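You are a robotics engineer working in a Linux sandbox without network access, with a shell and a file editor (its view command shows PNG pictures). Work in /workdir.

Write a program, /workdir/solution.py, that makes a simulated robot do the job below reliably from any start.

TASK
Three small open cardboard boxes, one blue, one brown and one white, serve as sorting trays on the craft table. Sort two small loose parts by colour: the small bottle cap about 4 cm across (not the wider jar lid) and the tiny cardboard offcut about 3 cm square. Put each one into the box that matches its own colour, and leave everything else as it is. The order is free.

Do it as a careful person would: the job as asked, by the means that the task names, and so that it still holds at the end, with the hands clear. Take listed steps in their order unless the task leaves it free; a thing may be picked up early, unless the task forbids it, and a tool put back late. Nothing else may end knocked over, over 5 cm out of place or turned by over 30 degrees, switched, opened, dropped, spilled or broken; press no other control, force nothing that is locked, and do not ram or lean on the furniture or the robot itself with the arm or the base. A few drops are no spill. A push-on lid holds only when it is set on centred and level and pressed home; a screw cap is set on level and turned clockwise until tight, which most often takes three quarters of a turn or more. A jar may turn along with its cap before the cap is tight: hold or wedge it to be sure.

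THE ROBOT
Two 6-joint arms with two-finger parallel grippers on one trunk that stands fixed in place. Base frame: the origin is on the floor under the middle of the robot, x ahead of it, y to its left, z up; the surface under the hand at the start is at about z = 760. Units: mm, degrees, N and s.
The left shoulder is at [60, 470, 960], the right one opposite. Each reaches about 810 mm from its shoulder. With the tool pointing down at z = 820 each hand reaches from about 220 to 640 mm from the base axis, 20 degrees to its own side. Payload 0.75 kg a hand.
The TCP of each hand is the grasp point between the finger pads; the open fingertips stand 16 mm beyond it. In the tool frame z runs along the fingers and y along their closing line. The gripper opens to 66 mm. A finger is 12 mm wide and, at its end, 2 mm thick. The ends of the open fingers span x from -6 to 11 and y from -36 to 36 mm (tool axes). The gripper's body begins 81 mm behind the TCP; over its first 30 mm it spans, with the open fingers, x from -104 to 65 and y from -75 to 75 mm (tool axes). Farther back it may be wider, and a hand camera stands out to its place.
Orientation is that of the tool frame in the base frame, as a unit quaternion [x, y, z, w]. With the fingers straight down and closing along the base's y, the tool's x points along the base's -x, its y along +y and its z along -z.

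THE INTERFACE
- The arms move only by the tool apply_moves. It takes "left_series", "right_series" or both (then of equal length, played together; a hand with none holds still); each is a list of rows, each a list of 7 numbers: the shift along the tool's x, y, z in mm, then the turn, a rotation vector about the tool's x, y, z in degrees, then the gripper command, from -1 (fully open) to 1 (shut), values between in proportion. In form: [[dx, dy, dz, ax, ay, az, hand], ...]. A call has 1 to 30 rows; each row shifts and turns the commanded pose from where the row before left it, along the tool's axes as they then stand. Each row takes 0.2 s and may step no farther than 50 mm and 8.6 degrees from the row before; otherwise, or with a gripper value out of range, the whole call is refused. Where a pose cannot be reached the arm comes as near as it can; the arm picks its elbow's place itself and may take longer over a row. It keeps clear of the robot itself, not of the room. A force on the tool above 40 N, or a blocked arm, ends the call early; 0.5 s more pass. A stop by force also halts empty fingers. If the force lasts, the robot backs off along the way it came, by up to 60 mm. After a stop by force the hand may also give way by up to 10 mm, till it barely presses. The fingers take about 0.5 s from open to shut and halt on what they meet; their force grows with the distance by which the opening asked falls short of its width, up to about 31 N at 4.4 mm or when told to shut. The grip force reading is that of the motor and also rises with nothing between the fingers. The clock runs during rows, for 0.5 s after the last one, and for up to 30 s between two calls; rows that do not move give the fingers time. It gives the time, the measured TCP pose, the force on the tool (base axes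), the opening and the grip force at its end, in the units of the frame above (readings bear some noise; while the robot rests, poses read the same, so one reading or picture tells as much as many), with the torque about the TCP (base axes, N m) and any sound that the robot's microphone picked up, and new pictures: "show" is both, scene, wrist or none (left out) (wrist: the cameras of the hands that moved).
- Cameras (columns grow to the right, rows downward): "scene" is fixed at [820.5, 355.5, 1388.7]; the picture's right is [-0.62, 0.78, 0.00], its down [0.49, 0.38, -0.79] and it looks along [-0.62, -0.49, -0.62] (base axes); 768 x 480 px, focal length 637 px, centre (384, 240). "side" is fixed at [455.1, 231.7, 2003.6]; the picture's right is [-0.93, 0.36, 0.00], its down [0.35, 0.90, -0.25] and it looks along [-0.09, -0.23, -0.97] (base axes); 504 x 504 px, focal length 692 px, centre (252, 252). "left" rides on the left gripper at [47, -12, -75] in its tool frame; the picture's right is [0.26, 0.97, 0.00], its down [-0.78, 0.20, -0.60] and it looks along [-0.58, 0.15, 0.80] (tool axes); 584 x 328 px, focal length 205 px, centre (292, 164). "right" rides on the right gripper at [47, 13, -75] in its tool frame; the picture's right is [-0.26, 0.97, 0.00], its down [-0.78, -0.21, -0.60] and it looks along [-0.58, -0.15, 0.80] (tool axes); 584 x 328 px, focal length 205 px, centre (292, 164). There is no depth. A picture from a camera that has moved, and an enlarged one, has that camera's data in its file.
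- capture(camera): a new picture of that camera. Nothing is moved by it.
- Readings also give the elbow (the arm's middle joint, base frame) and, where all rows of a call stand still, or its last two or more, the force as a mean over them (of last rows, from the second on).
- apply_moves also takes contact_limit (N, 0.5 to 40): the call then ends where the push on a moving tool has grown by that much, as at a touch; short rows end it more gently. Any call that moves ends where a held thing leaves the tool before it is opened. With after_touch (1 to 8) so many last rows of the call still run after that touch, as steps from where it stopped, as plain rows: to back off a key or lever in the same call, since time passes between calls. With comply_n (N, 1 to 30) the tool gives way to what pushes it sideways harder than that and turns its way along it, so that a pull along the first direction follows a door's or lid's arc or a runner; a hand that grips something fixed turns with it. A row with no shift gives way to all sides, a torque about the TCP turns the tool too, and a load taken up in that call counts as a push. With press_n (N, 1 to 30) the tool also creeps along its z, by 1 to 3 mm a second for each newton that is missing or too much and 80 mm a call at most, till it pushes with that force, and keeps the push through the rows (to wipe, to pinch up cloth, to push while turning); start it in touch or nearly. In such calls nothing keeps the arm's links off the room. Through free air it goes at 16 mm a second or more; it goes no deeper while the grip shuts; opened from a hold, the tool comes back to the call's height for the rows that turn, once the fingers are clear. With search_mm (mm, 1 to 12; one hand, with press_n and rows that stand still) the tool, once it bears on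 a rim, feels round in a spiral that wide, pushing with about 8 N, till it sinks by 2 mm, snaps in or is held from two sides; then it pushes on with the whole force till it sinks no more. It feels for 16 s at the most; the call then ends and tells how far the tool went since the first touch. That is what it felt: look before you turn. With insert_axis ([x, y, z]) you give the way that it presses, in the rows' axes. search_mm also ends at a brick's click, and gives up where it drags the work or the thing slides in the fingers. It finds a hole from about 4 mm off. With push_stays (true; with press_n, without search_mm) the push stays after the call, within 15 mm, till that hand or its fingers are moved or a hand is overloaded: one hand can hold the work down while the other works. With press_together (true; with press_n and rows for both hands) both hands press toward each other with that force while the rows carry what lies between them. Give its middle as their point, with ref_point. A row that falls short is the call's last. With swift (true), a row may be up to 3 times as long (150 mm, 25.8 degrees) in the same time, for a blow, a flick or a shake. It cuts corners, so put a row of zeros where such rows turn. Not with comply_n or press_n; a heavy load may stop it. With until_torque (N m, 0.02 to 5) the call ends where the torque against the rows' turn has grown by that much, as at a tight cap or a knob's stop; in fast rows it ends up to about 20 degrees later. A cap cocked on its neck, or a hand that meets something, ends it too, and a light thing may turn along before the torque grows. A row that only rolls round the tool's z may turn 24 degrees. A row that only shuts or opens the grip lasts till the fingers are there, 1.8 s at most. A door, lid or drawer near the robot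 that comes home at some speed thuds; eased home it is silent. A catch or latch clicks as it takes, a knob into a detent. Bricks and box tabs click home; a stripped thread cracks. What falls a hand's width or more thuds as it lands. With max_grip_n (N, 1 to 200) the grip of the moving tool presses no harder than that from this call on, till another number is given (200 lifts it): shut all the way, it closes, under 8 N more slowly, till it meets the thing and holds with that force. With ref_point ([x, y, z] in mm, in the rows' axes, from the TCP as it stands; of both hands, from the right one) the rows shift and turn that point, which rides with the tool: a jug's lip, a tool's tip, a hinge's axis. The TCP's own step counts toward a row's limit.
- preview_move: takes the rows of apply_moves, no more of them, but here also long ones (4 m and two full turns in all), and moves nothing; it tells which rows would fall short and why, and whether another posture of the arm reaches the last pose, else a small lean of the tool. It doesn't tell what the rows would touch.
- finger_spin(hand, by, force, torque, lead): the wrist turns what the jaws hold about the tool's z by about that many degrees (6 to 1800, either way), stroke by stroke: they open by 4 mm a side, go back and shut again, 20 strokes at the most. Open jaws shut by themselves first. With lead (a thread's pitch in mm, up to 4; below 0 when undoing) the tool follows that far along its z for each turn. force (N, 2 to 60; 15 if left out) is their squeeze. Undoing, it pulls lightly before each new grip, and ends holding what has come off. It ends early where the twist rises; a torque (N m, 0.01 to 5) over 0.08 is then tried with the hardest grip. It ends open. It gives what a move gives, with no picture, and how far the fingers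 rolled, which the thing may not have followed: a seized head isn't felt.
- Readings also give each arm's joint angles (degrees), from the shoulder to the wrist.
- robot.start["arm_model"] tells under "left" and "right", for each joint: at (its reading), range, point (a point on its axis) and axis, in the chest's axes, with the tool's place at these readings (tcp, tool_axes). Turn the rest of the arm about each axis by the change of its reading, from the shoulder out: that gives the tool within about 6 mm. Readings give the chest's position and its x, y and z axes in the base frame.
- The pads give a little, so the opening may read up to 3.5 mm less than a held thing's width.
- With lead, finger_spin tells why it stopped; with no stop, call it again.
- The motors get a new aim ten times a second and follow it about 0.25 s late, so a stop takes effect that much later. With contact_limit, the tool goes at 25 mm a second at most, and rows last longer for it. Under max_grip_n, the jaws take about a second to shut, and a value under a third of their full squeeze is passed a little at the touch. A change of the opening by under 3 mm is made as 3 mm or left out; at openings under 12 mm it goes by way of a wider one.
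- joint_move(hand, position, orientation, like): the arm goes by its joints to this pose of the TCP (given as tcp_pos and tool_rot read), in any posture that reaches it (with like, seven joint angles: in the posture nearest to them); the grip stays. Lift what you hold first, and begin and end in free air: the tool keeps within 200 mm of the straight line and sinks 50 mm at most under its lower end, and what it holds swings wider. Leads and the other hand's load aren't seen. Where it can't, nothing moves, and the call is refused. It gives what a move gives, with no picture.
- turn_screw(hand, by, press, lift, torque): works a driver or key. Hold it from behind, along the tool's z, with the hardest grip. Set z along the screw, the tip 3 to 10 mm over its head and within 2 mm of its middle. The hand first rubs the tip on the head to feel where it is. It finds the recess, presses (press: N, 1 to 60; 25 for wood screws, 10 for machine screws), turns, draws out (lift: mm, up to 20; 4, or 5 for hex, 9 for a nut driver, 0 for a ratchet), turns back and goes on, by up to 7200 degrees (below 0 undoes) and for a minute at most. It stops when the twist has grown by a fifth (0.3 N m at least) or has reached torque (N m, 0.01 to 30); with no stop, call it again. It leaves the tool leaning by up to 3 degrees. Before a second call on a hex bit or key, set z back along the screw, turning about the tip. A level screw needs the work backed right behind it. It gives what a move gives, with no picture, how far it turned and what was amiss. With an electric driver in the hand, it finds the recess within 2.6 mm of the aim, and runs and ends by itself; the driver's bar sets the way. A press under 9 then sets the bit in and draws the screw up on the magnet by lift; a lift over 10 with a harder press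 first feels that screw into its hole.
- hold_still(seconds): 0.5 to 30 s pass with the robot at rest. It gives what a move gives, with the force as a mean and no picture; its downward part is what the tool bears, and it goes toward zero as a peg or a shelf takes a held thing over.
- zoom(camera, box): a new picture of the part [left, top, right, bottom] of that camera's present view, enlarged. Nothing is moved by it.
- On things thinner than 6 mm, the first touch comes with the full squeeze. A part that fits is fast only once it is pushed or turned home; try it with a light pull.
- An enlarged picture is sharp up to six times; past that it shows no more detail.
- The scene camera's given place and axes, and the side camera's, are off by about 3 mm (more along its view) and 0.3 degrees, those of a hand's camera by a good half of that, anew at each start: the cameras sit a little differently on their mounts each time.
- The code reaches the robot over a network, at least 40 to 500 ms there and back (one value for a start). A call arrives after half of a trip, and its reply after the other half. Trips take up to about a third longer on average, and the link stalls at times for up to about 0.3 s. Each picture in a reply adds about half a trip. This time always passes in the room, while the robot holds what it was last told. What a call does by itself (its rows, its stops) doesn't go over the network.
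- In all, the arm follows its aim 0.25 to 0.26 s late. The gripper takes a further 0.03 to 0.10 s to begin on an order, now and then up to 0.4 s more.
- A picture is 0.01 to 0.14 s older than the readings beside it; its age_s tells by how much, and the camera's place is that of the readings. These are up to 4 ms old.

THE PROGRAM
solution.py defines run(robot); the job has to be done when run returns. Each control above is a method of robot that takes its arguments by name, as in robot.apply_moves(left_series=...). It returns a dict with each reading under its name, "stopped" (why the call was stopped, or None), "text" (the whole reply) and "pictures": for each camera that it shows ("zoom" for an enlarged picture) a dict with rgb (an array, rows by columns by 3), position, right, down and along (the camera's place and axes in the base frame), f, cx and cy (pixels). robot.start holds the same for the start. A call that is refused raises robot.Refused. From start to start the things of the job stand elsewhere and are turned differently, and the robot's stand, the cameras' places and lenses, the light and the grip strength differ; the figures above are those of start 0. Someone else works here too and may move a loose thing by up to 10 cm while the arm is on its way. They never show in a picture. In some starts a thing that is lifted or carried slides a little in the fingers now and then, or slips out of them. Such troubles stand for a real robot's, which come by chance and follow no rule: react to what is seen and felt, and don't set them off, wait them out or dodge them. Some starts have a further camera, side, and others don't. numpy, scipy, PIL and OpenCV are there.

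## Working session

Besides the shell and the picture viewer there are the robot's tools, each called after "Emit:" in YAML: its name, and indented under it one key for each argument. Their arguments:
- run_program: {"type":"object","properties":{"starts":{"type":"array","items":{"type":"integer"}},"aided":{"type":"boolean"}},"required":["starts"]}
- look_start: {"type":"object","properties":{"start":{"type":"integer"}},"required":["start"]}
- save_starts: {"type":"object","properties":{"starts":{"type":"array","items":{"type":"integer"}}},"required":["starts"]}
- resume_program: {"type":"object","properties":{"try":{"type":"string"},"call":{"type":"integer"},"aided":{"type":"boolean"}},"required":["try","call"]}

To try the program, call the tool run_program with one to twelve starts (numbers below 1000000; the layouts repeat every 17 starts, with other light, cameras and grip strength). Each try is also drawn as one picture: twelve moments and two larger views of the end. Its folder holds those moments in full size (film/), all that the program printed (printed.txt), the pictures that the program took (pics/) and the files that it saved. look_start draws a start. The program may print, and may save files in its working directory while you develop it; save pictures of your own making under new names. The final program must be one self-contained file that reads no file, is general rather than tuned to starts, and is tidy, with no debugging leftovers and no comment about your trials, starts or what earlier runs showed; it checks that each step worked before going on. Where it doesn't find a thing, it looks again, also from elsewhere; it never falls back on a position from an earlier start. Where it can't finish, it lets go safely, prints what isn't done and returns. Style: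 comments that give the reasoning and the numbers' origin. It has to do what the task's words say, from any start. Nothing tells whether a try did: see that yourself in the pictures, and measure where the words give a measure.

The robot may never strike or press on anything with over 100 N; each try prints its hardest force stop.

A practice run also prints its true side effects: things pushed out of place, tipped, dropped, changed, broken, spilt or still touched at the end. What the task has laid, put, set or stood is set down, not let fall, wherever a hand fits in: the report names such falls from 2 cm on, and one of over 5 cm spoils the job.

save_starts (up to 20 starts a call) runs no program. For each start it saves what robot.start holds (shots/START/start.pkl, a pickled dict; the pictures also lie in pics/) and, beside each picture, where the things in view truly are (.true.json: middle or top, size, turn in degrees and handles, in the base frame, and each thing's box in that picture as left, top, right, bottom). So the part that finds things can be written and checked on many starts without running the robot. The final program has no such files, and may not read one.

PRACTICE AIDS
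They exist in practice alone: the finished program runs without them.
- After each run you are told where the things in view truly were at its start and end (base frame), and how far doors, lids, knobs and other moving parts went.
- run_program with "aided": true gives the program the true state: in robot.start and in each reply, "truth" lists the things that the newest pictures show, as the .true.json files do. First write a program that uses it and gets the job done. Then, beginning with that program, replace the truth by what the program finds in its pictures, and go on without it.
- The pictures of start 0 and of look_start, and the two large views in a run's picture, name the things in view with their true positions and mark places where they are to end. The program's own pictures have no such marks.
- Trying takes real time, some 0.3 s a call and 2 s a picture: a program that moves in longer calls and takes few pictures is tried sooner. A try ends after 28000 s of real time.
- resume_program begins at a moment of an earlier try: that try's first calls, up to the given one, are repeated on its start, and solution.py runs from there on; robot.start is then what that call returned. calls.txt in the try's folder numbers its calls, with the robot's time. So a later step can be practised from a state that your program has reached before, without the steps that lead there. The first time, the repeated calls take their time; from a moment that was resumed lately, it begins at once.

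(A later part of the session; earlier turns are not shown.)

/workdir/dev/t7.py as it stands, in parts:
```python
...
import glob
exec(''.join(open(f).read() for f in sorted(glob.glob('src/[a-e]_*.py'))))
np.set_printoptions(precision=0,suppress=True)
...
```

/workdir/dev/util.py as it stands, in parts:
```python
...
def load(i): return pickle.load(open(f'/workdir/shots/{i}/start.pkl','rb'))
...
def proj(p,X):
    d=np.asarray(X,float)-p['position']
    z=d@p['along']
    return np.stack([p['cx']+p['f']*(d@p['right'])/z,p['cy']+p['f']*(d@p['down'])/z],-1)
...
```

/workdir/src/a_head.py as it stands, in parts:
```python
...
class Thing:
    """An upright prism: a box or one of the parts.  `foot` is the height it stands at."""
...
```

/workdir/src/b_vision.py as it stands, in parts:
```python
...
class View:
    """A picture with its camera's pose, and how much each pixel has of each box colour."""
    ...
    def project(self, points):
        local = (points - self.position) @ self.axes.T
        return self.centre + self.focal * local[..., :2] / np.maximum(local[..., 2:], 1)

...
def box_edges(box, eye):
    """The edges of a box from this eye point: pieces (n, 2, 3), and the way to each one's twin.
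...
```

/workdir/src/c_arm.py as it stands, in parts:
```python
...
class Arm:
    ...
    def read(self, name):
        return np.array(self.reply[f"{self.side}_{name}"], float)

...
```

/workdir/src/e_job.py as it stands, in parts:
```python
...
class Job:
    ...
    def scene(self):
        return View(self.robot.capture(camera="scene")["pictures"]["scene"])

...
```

Emit:
run_program:
  starts: [5,2,6,8,11,15]
  aided: true

```text
start 5: the program ran to its end; ended at 383 s after 162 calls; force stops 0; side effects: none; picture: runs/012_start5/film.png
truly, at the start (base frame, mm): lid middle [320.0, 0.0, 768.0], turned -90.0 degrees; blue cardboard box middle [417.0, -9.0, 785.0], turned 48.0 degrees; cardboard offcut middle [249.0, 109.0, 762.0], turned 45.0 degrees; brown cardboard box middle [417.0, 159.0, 785.0], turned 94.0 degrees; white cardboard box middle [420.0, -150.0, 795.0], turned -90.0 degrees; blue cardboard drawer middle [607.0, -276.0, 852.0], slid to 0.0 (shut 0.0, open 82.0); white cardboard drawer middle [607.0, -276.0, 787.0], slid to 0.0 (shut 0.0, open 82.0); smooth cardboard piece middle [604.0, 91.0, 762.0], turned 179.0 degrees; yellow cardboard drawer middle [607.0, -365.0, 852.0], slid to 0.0 (shut 0.0, open 82.0); ribbed cardboard piece middle [612.0, 117.0, 766.0], turned -165.0 degrees; cardboard drawer organiser middle [615.0, -365.0, 829.0], turned -90.0 degrees; green cardboard drawer middle [607.0, -365.0, 787.0], slid to 0.0 (shut 0.0, open 82.0)
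truly, at the end (base frame, mm): lid middle [467.0, -24.0, 772.0], turned -123.0 degrees; blue cardboard box middle [473.0, -1.0, 785.0], turned 50.0 degrees; cardboard offcut middle [417.0, 159.0, 766.0], turned 4.0 degrees; brown cardboard box middle [419.0, 155.0, 785.0], turned 94.0 degrees; yellow cardboard drawer middle [607.0, -365.0, 852.0], slid to 0.0 (shut 0.0, open 82.0); red cardboard drawer middle [607.0, -455.0, 852.0], slid to 0.0 (shut 0.0, open 82.0); white cardboard box middle [420.0, -150.0, 795.0], turned -90.0 degrees; blue cardboard drawer middle [607.0, -276.0, 852.0], slid to 0.0 (shut 0.0, open 82.0); cardboard drawer organiser middle [615.0, -365.0, 829.0], turned -90.0 degrees; green cardboard drawer middle [607.0, -365.0, 787.0], slid to 0.0 (shut 0.0, open 82.0); eraser middle [495.0, -585.0, 766.0], turned -80.0 degrees; brown cardboard drawer middle [607.0, -455.0, 787.0], slid to 0.0 (shut 0.0, open 82.0); white cardboard drawer middle [607.0, -276.0, 787.0], slid to 0.0 (shut 0.0, open 82.0); narrow card strip middle [477.0, 624.0, 761.0], turned -94.0 degrees
truly, parts that move: blue cardboard drawer slides from 0 (shut) to 82 (open) mm: 0 at the start, 0 to 0 on the way, 0 at the end; white cardboard drawer slides from 0 (shut) to 82 (open) mm: 0 at the start, 0 to 0 on the way, 0 at the end; yellow cardboard drawer slides from 0 (shut) to 82 (open) mm: 0 at the start, 0 to 0 on the way, 0 at the end; green cardboard drawer slides from 0 (shut) to 82 (open) mm: 0 at the start, 0 to 0 on the way, 0 at the end; red cardboard drawer slides from 0 (shut) to 82 (open) mm: 0 at the start, 0 to 0 on the way, 0 at the end; brown cardboard drawer slides from 0 (shut) to 82 (open) mm: 0 at the start, 0 to 0 on the way, 0 at the end; press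 screw handle turns from 0 (shut) to 2520 (open) degrees: 0 at the start, 0 to 0 on the way, 0 at the end; press platen slides from 0 (shut) to 56 (open) mm: 0 at the start, 0 to 0 on the way, 0 at the end
Setback: the blue box has been moved
Setback: the blue box has been moved
Setback: the blue box is not under the hand
Setback: the blue box is not under the hand
The cap is in the blue box.
The offcut is in the brown box.

start 2: the program ran to its end; ended at 187 s after 96 calls; force stops 0; side effects: none; picture: runs/012_start2/film.png
truly, at the start (base frame, mm): lid middle [320.0, -50.0, 768.0], turned -90.0 degrees; blue cardboard box middle [481.0, -50.0, 785.0], turned -69.0 degrees; cardboard offcut middle [295.0, 64.0, 762.0], turned 133.0 degrees; brown cardboard box middle [470.0, 157.0, 785.0], turned 157.0 degrees; white cardboard box middle [420.0, -200.0, 795.0], turned -90.0 degrees; blue cardboard drawer middle [607.0, -326.0, 852.0], slid to 0.0 (shut 0.0, open 82.0); smooth cardboard piece middle [604.0, 41.0, 762.0], turned 179.0 degrees; ribbed cardboard piece middle [612.0, 67.0, 766.0], turned -165.0 degrees; white cardboard drawer middle [607.0, -326.0, 787.0], slid to 0.0 (shut 0.0, open 82.0); yellow cardboard drawer middle [607.0, -415.0, 852.0], slid to 0.0 (shut 0.0, open 82.0)
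truly, at the end (base frame, mm): lid middle [482.0, -46.0, 772.0], turned -69.0 degrees; blue cardboard box middle [483.0, -48.0, 785.0], turned -69.0 degrees; cardboard offcut middle [469.0, 154.0, 766.0], turned 159.0 degrees; brown cardboard box middle [476.0, 153.0, 785.0], turned 157.0 degrees; white cardboard box middle [420.0, -200.0, 795.0], turned -90.0 degrees; blue cardboard drawer middle [607.0, -326.0, 852.0], slid to 0.0 (shut 0.0, open 82.0); yellow cardboard drawer middle [607.0, -415.0, 852.0], slid to 0.0 (shut 0.0, open 82.0); lid middle [535.0, 435.0, 767.0], turned -90.0 degrees; red cardboard drawer middle [607.0, -505.0, 852.0], slid to 0.0 (shut 0.0, open 82.0); cardboard drawer organiser middle [615.0, -415.0, 829.0], turned -90.0 degrees; narrow card strip middle [477.0, 574.0, 761.0], turned -94.0 degrees; white cardboard drawer middle [607.0, -326.0, 787.0], slid to 0.0 (shut 0.0, open 82.0); green cardboard drawer middle [607.0, -415.0, 787.0], slid to 0.0 (shut 0.0, open 82.0); narrow card strip middle [505.0, 580.0, 761.0], turned -87.0 degrees; brown cardboard drawer middle [607.0, -505.0, 787.0], slid to 0.0 (shut 0.0, open 82.0); glue jar middle [640.0, 435.0, 794.0], turned -90.0 degrees
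truly, parts that move: blue cardboard drawer slides from 0 (shut) to 82 (open) mm: 0 at the start, 0 to 0 on the way, 0 at the end; white cardboard drawer slides from 0 (shut) to 82 (open) mm: 0 at the start, 0 to 0 on the way, 0 at the end; yellow cardboard drawer slides from 0 (shut) to 82 (open) mm: 0 at the start, 0 to 0 on the way, 0 at the end; red cardboard drawer slides from 0 (shut) to 82 (open) mm: 0 at the start, 0 to 0 on the way, 0 at the end; green cardboard drawer slides from 0 (shut) to 82 (open) mm: 0 at the start, 0 to 0 on the way, 0 at the end; brown cardboard drawer slides from 0 (shut) to 82 (open) mm: 0 at the start, 0 to 0 on the way, 0 at the end
The cap is in the blue box.
The offcut is in the brown box.

start 6: the program ran to its end; ended at 249 s after 130 calls; force stops 0; side effects: none; picture: runs/012_start6/film.png
truly, at the start (base frame, mm): lid middle [370.0, -150.0, 768.0], turned -90.0 degrees; blue cardboard box middle [409.0, -37.0, 785.0], turned -45.0 degrees; cardboard offcut middle [344.0, 90.0, 762.0], turned -95.0 degrees; brown cardboard box middle [452.0, 147.0, 785.0], turned 168.0 degrees; lid middle [585.0, 335.0, 767.0], turned -90.0 degrees; narrow card strip middle [527.0, 474.0, 761.0], turned -94.0 degrees; glue jar middle [690.0, 335.0, 794.0], turned -90.0 degrees; white cardboard box middle [470.0, -300.0, 795.0], turned -90.0 degrees; narrow card strip middle [555.0, 480.0, 761.0], turned -87.0 degrees; ribbed cardboard piece middle [662.0, -33.0, 766.0], turned -165.0 degrees; taped cardboard square middle [734.0, 194.0, 762.0], turned -167.0 degrees; smooth cardboard piece middle [654.0, -59.0, 762.0], turned 179.0 degrees
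truly, at the end (base frame, mm): lid middle [463.0, 21.0, 772.0], turned -36.0 degrees; blue cardboard box middle [463.0, 9.0, 785.0], turned -53.0 degrees; cardboard offcut middle [452.0, 149.0, 766.0], turned -14.0 degrees; brown cardboard box middle [450.0, 147.0, 785.0], turned 168.0 degrees; white cardboard box middle [470.0, -300.0, 795.0], turned -90.0 degrees; narrow card strip middle [527.0, 474.0, 761.0], turned -94.0 degrees; lid middle [585.0, 335.0, 767.0], turned -90.0 degrees; narrow card strip middle [555.0, 480.0, 761.0], turned -87.0 degrees; blue cardboard drawer middle [657.0, -426.0, 852.0], slid to 0.0 (shut 0.0, open 82.0); yellow cardboard drawer middle [657.0, -515.0, 852.0], slid to 0.0 (shut 0.0, open 82.0)
truly, parts that move: blue cardboard drawer slides from 0 (shut) to 82 (open) mm: 0 at the start, 0 to 0 on the way, 0 at the end; white cardboard drawer slides from 0 (shut) to 82 (open) mm: 0 at the start, 0 to 0 on the way, 0 at the end; yellow cardboard drawer slides from 0 (shut) to 82 (open) mm: 0 at the start, 0 to 0 on the way, 0 at the end
Setback: the blue box has been moved
The cap is in the blue box.
The offcut is in the brown box.

start 8: the program ran to its end; ended at 257 s after 131 calls; force stops 0; side effects: none; picture: runs/012_start8/film.png
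truly, at the start (base frame, mm): lid middle [420.0, -100.0, 768.0], turned -90.0 degrees; blue cardboard box middle [520.0, -84.0, 785.0], turned -77.0 degrees; cardboard offcut middle [325.0, 167.0, 762.0], turned 80.0 degrees; brown cardboard box middle [552.0, 54.0, 785.0], turned -149.0 degrees; white cardboard box middle [520.0, -250.0, 795.0], turned -90.0 degrees
truly, at the end (base frame, mm): lid middle [585.0, -104.0, 772.0], turned -56.0 degrees; blue cardboard box middle [578.0, -111.0, 785.0], turned -78.0 degrees; cardboard offcut middle [561.0, 39.0, 766.0], turned -147.0 degrees; brown cardboard box middle [550.0, 55.0, 785.0], turned -149.0 degrees; white cardboard box middle [520.0, -250.0, 795.0], turned -90.0 degrees; lid middle [635.0, 385.0, 767.0], turned -90.0 degrees
truly, parts that move: blue cardboard drawer slides from 0 (shut) to 82 (open) mm: 0 at the start, 0 to 0 on the way, 0 at the end; white cardboard drawer slides from 0 (shut) to 82 (open) mm: 0 at the start, 0 to 0 on the way, 0 at the end; yellow cardboard drawer slides from 0 (shut) to 82 (open) mm: 0 at the start, 0 to 0 on the way, 0 at the end; green cardboard drawer slides from 0 (shut) to 82 (open) mm: 0 at the start, 0 to 0 on the way, 0 at the end; red cardboard drawer slides from 0 (shut) to 82 (open) mm: 0 at the start, 0 to 0 on the way, 0 at the end
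Setback: the blue box has been moved
The cap is in the blue box.
The offcut is in the brown box.

start 11: the program ran to its end; ended at 209 s after 103 calls; force stops 0; side effects: none; picture: runs/012_start11/film.png
truly, at the start (base frame, mm): lid middle [420.0, -100.0, 768.0], turned -90.0 degrees; blue cardboard box middle [525.0, -72.0, 785.0], turned 130.0 degrees; cardboard offcut middle [365.0, 65.0, 762.0], turned -8.0 degrees; brown cardboard box middle [495.0, 71.0, 785.0], turned 165.0 degrees; white cardboard box middle [520.0, -250.0, 795.0], turned -90.0 degrees; lid middle [635.0, 385.0, 767.0], turned -90.0 degrees; blue cardboard drawer middle [707.0, -376.0, 852.0], slid to 0.0 (shut 0.0, open 82.0); smooth cardboard piece middle [704.0, -9.0, 762.0], turned 179.0 degrees; white cardboard drawer middle [707.0, -376.0, 787.0], slid to 0.0 (shut 0.0, open 82.0); ribbed cardboard piece middle [712.0, 17.0, 766.0], turned -165.0 degrees
truly, at the end (base frame, mm): lid middle [525.0, -73.0, 772.0], turned -51.0 degrees; blue cardboard box middle [525.0, -72.0, 785.0], turned 131.0 degrees; cardboard offcut middle [515.0, 76.0, 766.0], turned -95.0 degrees; brown cardboard box middle [493.0, 71.0, 785.0], turned 165.0 degrees; white cardboard box middle [520.0, -250.0, 795.0], turned -90.0 degrees
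truly, parts that move: blue cardboard drawer slides from 0 (shut) to 82 (open) mm: 0 at the start, 0 to 0 on the way, 0 at the end; white cardboard drawer slides from 0 (shut) to 82 (open) mm: 0 at the start, 0 to 0 on the way, 0 at the end; yellow cardboard drawer slides from 0 (shut) to 82 (open) mm: 0 at the start, 0 to 0 on the way, 0 at the end; green cardboard drawer slides from 0 (shut) to 82 (open) mm: 0 at the start, 0 to 0 on the way, 0 at the end
The cap is in the blue box.
The offcut is in the brown box.

start 15: the program ran to its end; ended at 185 s after 101 calls; force stops 0; side effects: none; picture: runs/012_start15/film.png
truly, at the start (base frame, mm): lid middle [320.0, -100.0, 768.0], turned -90.0 degrees; blue cardboard box middle [484.0, -71.0, 785.0], turned -88.0 degrees; cardboard offcut middle [395.0, 10.0, 762.0], turned 91.0 degrees; brown cardboard box middle [461.0, 150.0, 785.0], turned -67.0 degrees; white cardboard box middle [420.0, -250.0, 795.0], turned -90.0 degrees; blue cardboard drawer middle [607.0, -376.0, 852.0], slid to 0.0 (shut 0.0, open 82.0); lid middle [535.0, 385.0, 767.0], turned -90.0 degrees; smooth cardboard piece middle [604.0, -9.0, 762.0], turned 179.0 degrees; white cardboard drawer middle [607.0, -376.0, 787.0], slid to 0.0 (shut 0.0, open 82.0); ribbed cardboard piece middle [612.0, 17.0, 766.0], turned -165.0 degrees; glue jar middle [640.0, 385.0, 794.0], turned -90.0 degrees; yellow cardboard drawer middle [607.0, -465.0, 852.0], slid to 0.0 (shut 0.0, open 82.0); taped cardboard square middle [684.0, 244.0, 762.0], turned -167.0 degrees; cardboard drawer organiser middle [615.0, -465.0, 829.0], turned -90.0 degrees; narrow card strip middle [477.0, 524.0, 761.0], turned -94.0 degrees;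 green cardboard drawer middle [607.0, -465.0, 787.0], slid to 0.0 (shut 0.0, open 82.0)
truly, at the end (base frame, mm): lid middle [480.0, -73.0, 772.0], turned -88.0 degrees; blue cardboard box middle [484.0, -71.0, 785.0], turned -88.0 degrees; cardboard offcut middle [457.0, 153.0, 766.0], turned 112.0 degrees; brown cardboard box middle [460.0, 153.0, 785.0], turned -67.0 degrees; white cardboard box middle [420.0, -250.0, 795.0], turned -90.0 degrees; lid middle [535.0, 385.0, 767.0], turned -90.0 degrees; blue cardboard drawer middle [607.0, -376.0, 852.0], slid to 0.0 (shut 0.0, open 82.0); narrow card strip middle [477.0, 524.0, 761.0], turned -94.0 degrees; yellow cardboard drawer middle [607.0, -465.0, 852.0], slid to 0.0 (shut 0.0, open 82.0); narrow card strip middle [505.0, 530.0, 761.0], turned -87.0 degrees; cardboard drawer organiser middle [615.0, -465.0, 829.0], turned -90.0 degrees; white cardboard drawer middle [607.0, -376.0, 787.0], slid to 0.0 (shut 0.0, open 82.0); red cardboard drawer middle [607.0, -555.0, 852.0], slid to 0.0 (shut 0.0, open 82.0); green cardboard drawer middle [607.0, -465.0, 787.0], slid to 0.0 (shut 0.0, open 82.0); gummed tape strip middle [565.0, 535.0, 761.0], its own corners [[543.0, 581.0, 763.0], [539.0, 491.0, 763.0], [587.0, 489.0, 763.0], [591.0, 579.0, 763.0]], 100% lying open; glue jar middle [640.0, 385.0, 794.0], turned -90.0 degrees
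truly, parts that move: blue cardboard drawer slides from 0 (shut) to 82 (open) mm: 0 at the start, 0 to 0 on the way, 0 at the end; white cardboard drawer slides from 0 (shut) to 82 (open) mm: 0 at the start, 0 to 0 on the way, 0 at the end; yellow cardboard drawer slides from 0 (shut) to 82 (open) mm: 0 at the start, 0 to 0 on the way, 0 at the end; green cardboard drawer slides from 0 (shut) to 82 (open) mm: 0 at the start, 0 to 0 on the way, 0 at the end; red cardboard drawer slides from 0 (shut) to 82 (open) mm: 0 at the start, 0 to 0 on the way, 0 at the end
The cap is in the blue box.
The offcut is in the brown box.
```

```bash
cd /workdir && cat dev/jumps.py dev/sheet.py; python3 dev/jumps.py runs/012_start5 runs/012_start6 runs/012_start8 runs/011_start5 runs/011_start12; grep -v "  mv#" runs/012_start5/dev.txt | cut -c1-220 | head -90
```

```text
import sys,pickle,numpy as np
for d in sys.argv[1:]:
    L=pickle.load(open(d+'/log.pkl','rb')); last={}; i=-1
    print(d)
    for n,k,r in L:
        if n=='view': continue
        i+=1
        for t in r.get('truth') or []:
            nm=t['name']
            if nm=='lid': nm='cap' if t['size'][0]<50 else 'jarlid'
            if not any(w in nm for w in ('cap','offcut','box')): continue
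            c=np.array(t['centre'])
            if nm in last and np.linalg.norm(c-last[nm][0])>8 and ('box' in nm or (c[2]<775 and (last[nm][0][2]<770 or last[nm][0][2]>790))):
                print('   call',last[nm][1],'->',i,nm,last[nm][0],'->',c,t['yaw'],t['tilt'],'L',r.get('left_tcp_pos'),'R',r.get('right_tcp_pos'),'t',r.get('time'))
            last[nm]=(c,i)
import sys,glob,cv2,numpy as np,os
d=sys.argv[1]; names=sys.argv[3:] 
fs=[f for f in sorted(glob.glob(d+'/pics/*.png')) if ('left' in f or 'right' in f) and not os.path.basename(f).startswith('000')]
if names: fs=[f for f in fs if os.path.basename(f)[:3] in names]
ims=[]
for f in fs:
    im=cv2.imread(f); im=cv2.resize(im,(584,328)); cv2.putText(im,os.path.basename(f),(5,20),0,0.6,(0,255,0),2); ims.append(im)
while len(ims)%3: ims.append(ims[0]*0)
cv2.imwrite(sys.argv[2],np.vstack([np.hstack(ims[i:i+3]) for i in range(0,len(ims),3)]))
runs/012_start5
   call 12 -> 13 blue cardboard box [417.  -9. 785.] -> [474.   4. 785.] 49.0 0 L [295.9, 361.7, 1067.3] R [321.9, -0.4, 841.9] t 36.3
runs/012_start6
   call 9 -> 10 blue cardboard box [409. -37. 785.] -> [469.   5. 785.] -47.0 0 L [297.4, 372.8, 1068.5] R [374.5, -155.6, 841.5] t 23.8
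runs/012_start8
   call 9 -> 10 blue cardboard box [520. -84. 785.] -> [ 578. -111.  785.] -78.0 0 L [300.3, 372.4, 1070.2] R [425.5, -99.4, 842.1] t 24.4
runs/011_start5
   call 8 -> 9 blue cardboard box [417.  -9. 785.] -> [463.  24. 785.] 49.0 0 L [302.5, 371.7, 1068.4] R [322.0, -1.9, 841.7] t 24.9
runs/011_start12
   call 8 -> 9 blue cardboard box [ 472. -108.  785.] -> [491. -51. 785.] 3.0 0 L [298.2, 371.7, 1069.8] R [377.8, -96.5, 844.3] t 20.3
   call 9 -> 10 blue cardboard box [491. -51. 785.] -> [504. -15. 785.] 3.0 0 L [298.2, 371.7, 1069.9] R [375.2, -99.4, 840.1] t 21.6
search_table view cap/bl [314.8   1. ] 0.0 s0.73 0.3s
search_table view off/br [244.2 109.8] 42.0 s0.77 1.6s
SURVEY ['box/bl [409.1  -8.3] 47.7 s0.64', 'box/br [409.9 159.3] 92.9 s0.75', 'box/wh [ 410.7 -147.6] 90.2 s0.78', 'cap/bl [314.8   1. ] 0.0 s0.73', 'off/br [244.2 109.8] 42.0 s0.77'] 15.5s
LOOK#5 [ 2.5 -0.5 -0.7] [3.3 9.9 0. ] sd[1.6 1.  1.6] ['box/bl [408.9  -8.9] 48.0 s0.86'] 2.6s
search_table view cap/bl [313.   -2.8] 0.0 s0.88 0.0s
search_floor view cap/bl [314.8   1. ] 0.0 s0.00 0.1s
plan_release left plan [402.9  -2.9 767.5][-42.  -8.   0.] o41 c4.7 1.2s
plan_release right plan [417.9  -5.9 767.5][-42.   0.   8.] o41 c4.6 0.9s
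plan_grasp left plan [313.   -2.8 765. ][0. 0. 0.] o58 c0.5 0.1s
plan_grasp right plan [313.   -2.8 765. ][0. 0. 0.] o58 c0.2 0.1s
LOOK#9 [-0.2  0.3 -2.4] [-6.8  2.2  0. ] sd[0.6 0.7 0.8] ['box/wh [ 411.3 -148.5] 90.2 s0.80', 'box/bl [408.7  -8.1] 48.0 s0.86'] 1.4s
plan_grasp right plan [313.   -2.8 765. ][0. 0. 0.] o58 c0.3 0.0s
LOOK#11 [-0.2  0.2 -2.3] [-7.4  2.7  0. ] sd[0.6 0.6 0.7] ['box/bl [409.1  -8.4] 47.9 s0.97'] 1.0s
search_table view cap/bl [311.2   0.8] 0.0 s0.88 0.0s
plan_grasp right plan [311.2   0.8 765. ][0. 0. 0.] o58 c0.1 0.1s
OPEN 58.0 58.0
WATCH 4.3s
LOOK#15 [-0.2  0.2 -2.3] [-7.4  2.7  0. ] sd[0.6 0.6 0.7] [] 2.0s
search_table view cap/bl [312.2   1. ] 0.0 s0.88 0.0s
Setback: the blue box has been moved
OPEN 66.0 66.0
search_table view cap/bl [313.2   2.2] 0.0 s0.62 0.1s
search_table view off/br [244.2 109.8] 42.0 s0.77 1.4s
SURVEY ['box/br [409.9 159.3] 92.9 s0.75', 'box/wh [ 411.3 -148.5] 90.2 s0.80', 'cap/bl [313.2   2.2] 0.0 s0.62', 'off/br [244.2 109.8] 42.0 s0.77'] 12.5s
LOOK#24 [ 2.5 -0.5 -0.7] [3.3 9.9 0. ] sd[1.6 1.  1.6] ['box/bl [464.5   8. ] 51.8 s0.59'] 1.5s
search_table view cap/bl [312.2  -1.5] 0.0 s0.85 0.0s
search_floor view cap/bl [313.2   2.2] 0.0 s0.00 0.1s
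plan_release left plan [461.5   5.  769.9][-38.2 -16.   -4. ] o41 c6.1 0.9s
plan_release right plan [479.5  23.  771. ][-38.2  -4.   20. ] o41 c10.4 1.4s
plan_grasp left plan [312.2  -1.5 765. ][0. 0. 0.] o58 c0.0 0.0s
plan_grasp right plan [312.2  -1.5 765. ][-20.   0.   0.] o58 c1.2 0.0s
plan_grasp left plan [312.2  -1.5 765. ][0. 0. 0.] o58 c0.0 0.0s
LOOK#27 [ 3.2 -1.5 -0.6] [-2.9  7.6  0. ] sd[1.  0.6 1.1] ['box/bl [466.1   8.2] 51.8 s0.75'] 1.1s
search_table view cap/bl [310.5  -1.2] 0.0 s0.89 0.0s
plan_grasp left plan [310.5  -1.2 765. ][0. 0. 0.] o58 c0.2 0.1s
OPEN 58.0 58.0
WATCH 2.6s
LOOK#31 [ 3.6 -1.5 -0.8] [-4.   6.9  0. ] sd[0.7 0.5 0.9] ['box/bl [466.9   8.5] 52.0 s0.84'] 1.4s
search_table view cap/bl [310.8  -1.8] 0.0 s0.90 0.0s
WATCH 2.8s
LOOK#34 [ 3.9 -1.3 -1. ] [-4.2  6.5  0. ] sd[0.5 0.5 0.9] ['box/bl [467.1   8.9] 52.2 s0.88'] 1.7s
search_table view cap/bl [311.   -1.5] 0.0 s0.86 0.0s
LOWER False [311.6   0.1 765.4][-0.2  0.5  0.8] goal [311.   -1.5 765. ][0. 0. 0.]
SHUT 32.8 12.6 [312.4  -1.2 765.3][-0.3  0.3  0.3]
plan_release left plan [467.1   8.9 773.5][-37.8 -16.    0. ] o40 c3.9 0.3s
Setback: the blue box has been moved
search_table view cap/bl [ 657.8 -369.8] 0.0 s0.48 0.2s
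search_table view off/br [244.2 109.8] 42.0 s0.76 2.1s
SURVEY ['box/br [409.9 159.3] 92.9 s0.75', 'box/wh [ 411.3 -148.5] 90.2 s0.80', 'box/bl [465.8   4.4] 48.5 s0.61', 'cap/bl [ 657.8 -369.8] 0.0 s0.48', 'off/br [244.2 109.8] 42.0 s0.76'] 13.4s
plan_release left plan [465.8   4.4 773.5][-41.5 -16.    0. ] o40 c7.1 1.9s
WATCH 1.4s
LOOK#49 [ 3.9 -1.3 -1. ] [-4.2  6.5  0. ] sd[0.5 0.5 0.9] [] 2.1s
Setback: the blue box is not under the hand
search_table view cap/bl [ 657.8 -369.8] 0.0 s0.47 0.1s
search_table view off/br [244.2 109.8] 42.0 s0.76 2.3s
SURVEY ['box/br [409.9 159.3] 92.9 s0.75', 'box/wh [ 411.3 -148.5] 90.2 s0.80', 'cap/bl [ 657.8 -369.8] 0.0 s0.47', 'off/br [244.2 109.8] 42.0 s0.76'] 11.8s
LOOK#55 [ 3.8 -1.3 -1.3] [-4.   7.1  0. ] sd[0.6 0.6 0.7] ['box/br [409.7 159.3] 93.2 s0.91', 'box/bl [472.3   1.7] 49.7 s0.78'] 1.8s
plan_release left plan [481.3  -1.3 773.5][-220.3   20.    -4. ] o40 c7.5 1.7s
WATCH 2.3s
LOOK#60 [ 3.9 -1.4 -1.8] [-4.7  9.2  0. ] sd[0.6 0.6 0.6] ['box/wh [ 411.6 -150. ] 90.5 s0.81'] 2.8s
Setback: the blue box is not under the hand
search_table view cap/bl [ 657.  -369.8] 0.0 s0.48 0.1s
search_table view off/br [244.2 109.8] 42.0 s0.76 1.2s
SURVEY ['box/br [409.7 159.3] 93.2 s0.91', 'box/wh [ 411.6 -150. ] 90.5 s0.81', 'cap/bl [ 657.  -369.8] 0.0 s0.48', 'off/br [244.2 109.8] 42.0 s0.76'] 24.0s
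LOOK#66 [ 3.7 -1.5 -1.9] [-4.4  8.2  0. ] sd[0.6 0.7 0.6] ['box/br [409.5 160.2] 93.6 s0.91', 'box/bl [473.    2.7] 51.4 s0.82'] 4.1s
plan_release left plan [467.  -15.3 775.7][-38.6 -20.  -16. ] o40 c8.9 1.7s
WATCH 1.7s
LOOK#70 [ 3.7 -1.6 -1.8] [-3.1  8.9  0. ] sd[0.7 0.7 0.6] ['box/bl [471.8   2.2] 51.2 s0.78'] 2.4s
plan_release left plan [465.8 -15.8 775.7][-38.8 -20.  -16. ] o40 c7.9 1.1s
WATCH 1.6s
LOOK#74 [ 3.6 -1.8 -1.7] [-2.6  9.1  0. ] sd[0.7 0.7 0.7] ['box/bl [471.1   2.1] 51.2 s0.67'] 2.1s
plan_release left plan [465.1 -15.9 775.7][-38.8 -20.  -16. ] o40 c7.9 1.0s
LOWER True [468.6 -19.  784. ][-38.3 -20.7 -16.5] goal [465.1 -15.9 775.7][-38.8 -20.  -16. ]
OPEN 39.2 39.1
OPEN 66.0 66.0
LOOK#91 [ 3.6 -1.8 -2.6] [-3.6 12.   0. ] sd[0.6 0.6 0.5] ['box/wh [ 414.  -151.1] 90.9 s0.57', 'box/bl [469.9   0.7] 50.9 s0.67'] 1.2s
search_floor view cap/bl [468.9 -21.3] 0.0 s1.00 0.1s
search_table view cap/bl [ 657.8 -369.8] 0.0 s0.47 0.1s
search_table view off/br [244.2 109.8] 42.0 s0.77 1.1s
SURVEY ['box/br [409.5 160.2] 93.6 s0.91', 'box/wh [ 414.  -151.1] 90.9 s0.57', 'box/bl [469.9   0.7] 50.9 s0.67', 'cap/bl [ 657.8 -369.8] 0.0 s0.47', 'off/br [244.2 109.8] 42.0 s0.77'] 8.4s
LOOK#96 [ 3.5 -2.1 -2.8] [-3.2 11.   0. ] sd[0.6 0.5 0.5] ['box/br [408.9 162.3] 93.7 s0.56', 'box/bl [469.9  -0.3] 50.8 s0.62'] 0.8s
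search_table view off/br [239.5 109.8] 42.0 s0.78 0.2s
search_floor view off/br [244.2 109.8] 42.0 s0.00 0.1s
search_floor view off/br [244.2 109.8] 42.0 s0.00 0.1s
plan_release left plan [408.9 162.3 765.2][3.7 0.  0. ] o36 c1.6 0.1s
plan_release right plan None o0 c60.0 0.3s
plan_grasp left plan [239.5 109.8 760. ][42.  0.  0.] o52 c1.4 0.0s
plan_grasp right plan [239.5 109.8 761.2][222.  12.   0.] o52 c5.4 0.0s
plan_grasp left plan [239.5 109.8 760. ][42.  0.  0.] o52 c1.4 0.0s
LOOK#98 [ 3.4 -1.9 -2.9] [-3.2 10.3  0. ] sd[0.6 0.5 0.5] ['box/br [409.2 163.3] 93.8 s0.88'] 1.0s
```

```bash
cd /workdir && cat > dev/ov.py <<'E'
"""overlay the map's boxes on the hand views of a run: ov.py RUN OUT n n n"""
import sys,pickle,glob; sys.path.insert(0,'dev')
from util import *
exec(''.join(open(f).read() for f in sorted(glob.glob('src/[a-e]_*.py'))))
L=pickle.load(open(sys.argv[1]+'/log.pkl','rb')); want=[int(a) for a in sys.argv[3:]]
ims=[]; pic=None
for n,k,r in L:
    if n=='capture' and k['camera']!='scene': pic=r['pictures'][k['camera']]
    if n=='view' and (not want or k['n'] in want):
        v=View(pic); v.position=k['position']; v.axes=k['axes']
        S=1.5
        im=cv2.resize(pic['rgb'],None,fx=S,fy=S,interpolation=cv2.INTER_CUBIC)
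        fr=cv2.resize(k['free'].astype(np.uint8),None,fx=S,fy=S,interpolation=cv2.INTER_NEAREST)
        im=(255*(im/255.)**0.7).astype(np.uint8)
        cs,_=cv2.findContours(fr,cv2.RETR_LIST,cv2.CHAIN_APPROX_SIMPLE); cv2.drawContours(im,cs,-1,(255,0,0),1)
        for c,b in k['boxes'].items():
            b=Thing(**b); pcs,_=box_edges(b,v.position)
            for a,e in (v.project(pcs)+0.5)*S-0.5:
                if np.abs(a).max()<3000 and np.abs(e).max()<3000: cv2.line(im,tuple((a*16).astype(int)),tuple(((a+e)*8).astype(int)),(0,255,0),1,cv2.LINE_AA,4)
        cv2.putText(im,f"#{k['n']} {k['side']}",(5,20),0,0.6,(255,255,0),2); ims.append(im)
while len(ims)%2: ims.append(ims[0]*0)
cv2.imwrite(sys.argv[2],np.vstack([np.hstack(ims[i:i+2]) for i in range(0,len(ims),2)])[...,::-1])
E
python3 dev/ov.py runs/012_start5 /tmp/a.png 24 49 55 60 70 91
```

```text
(no output)
```

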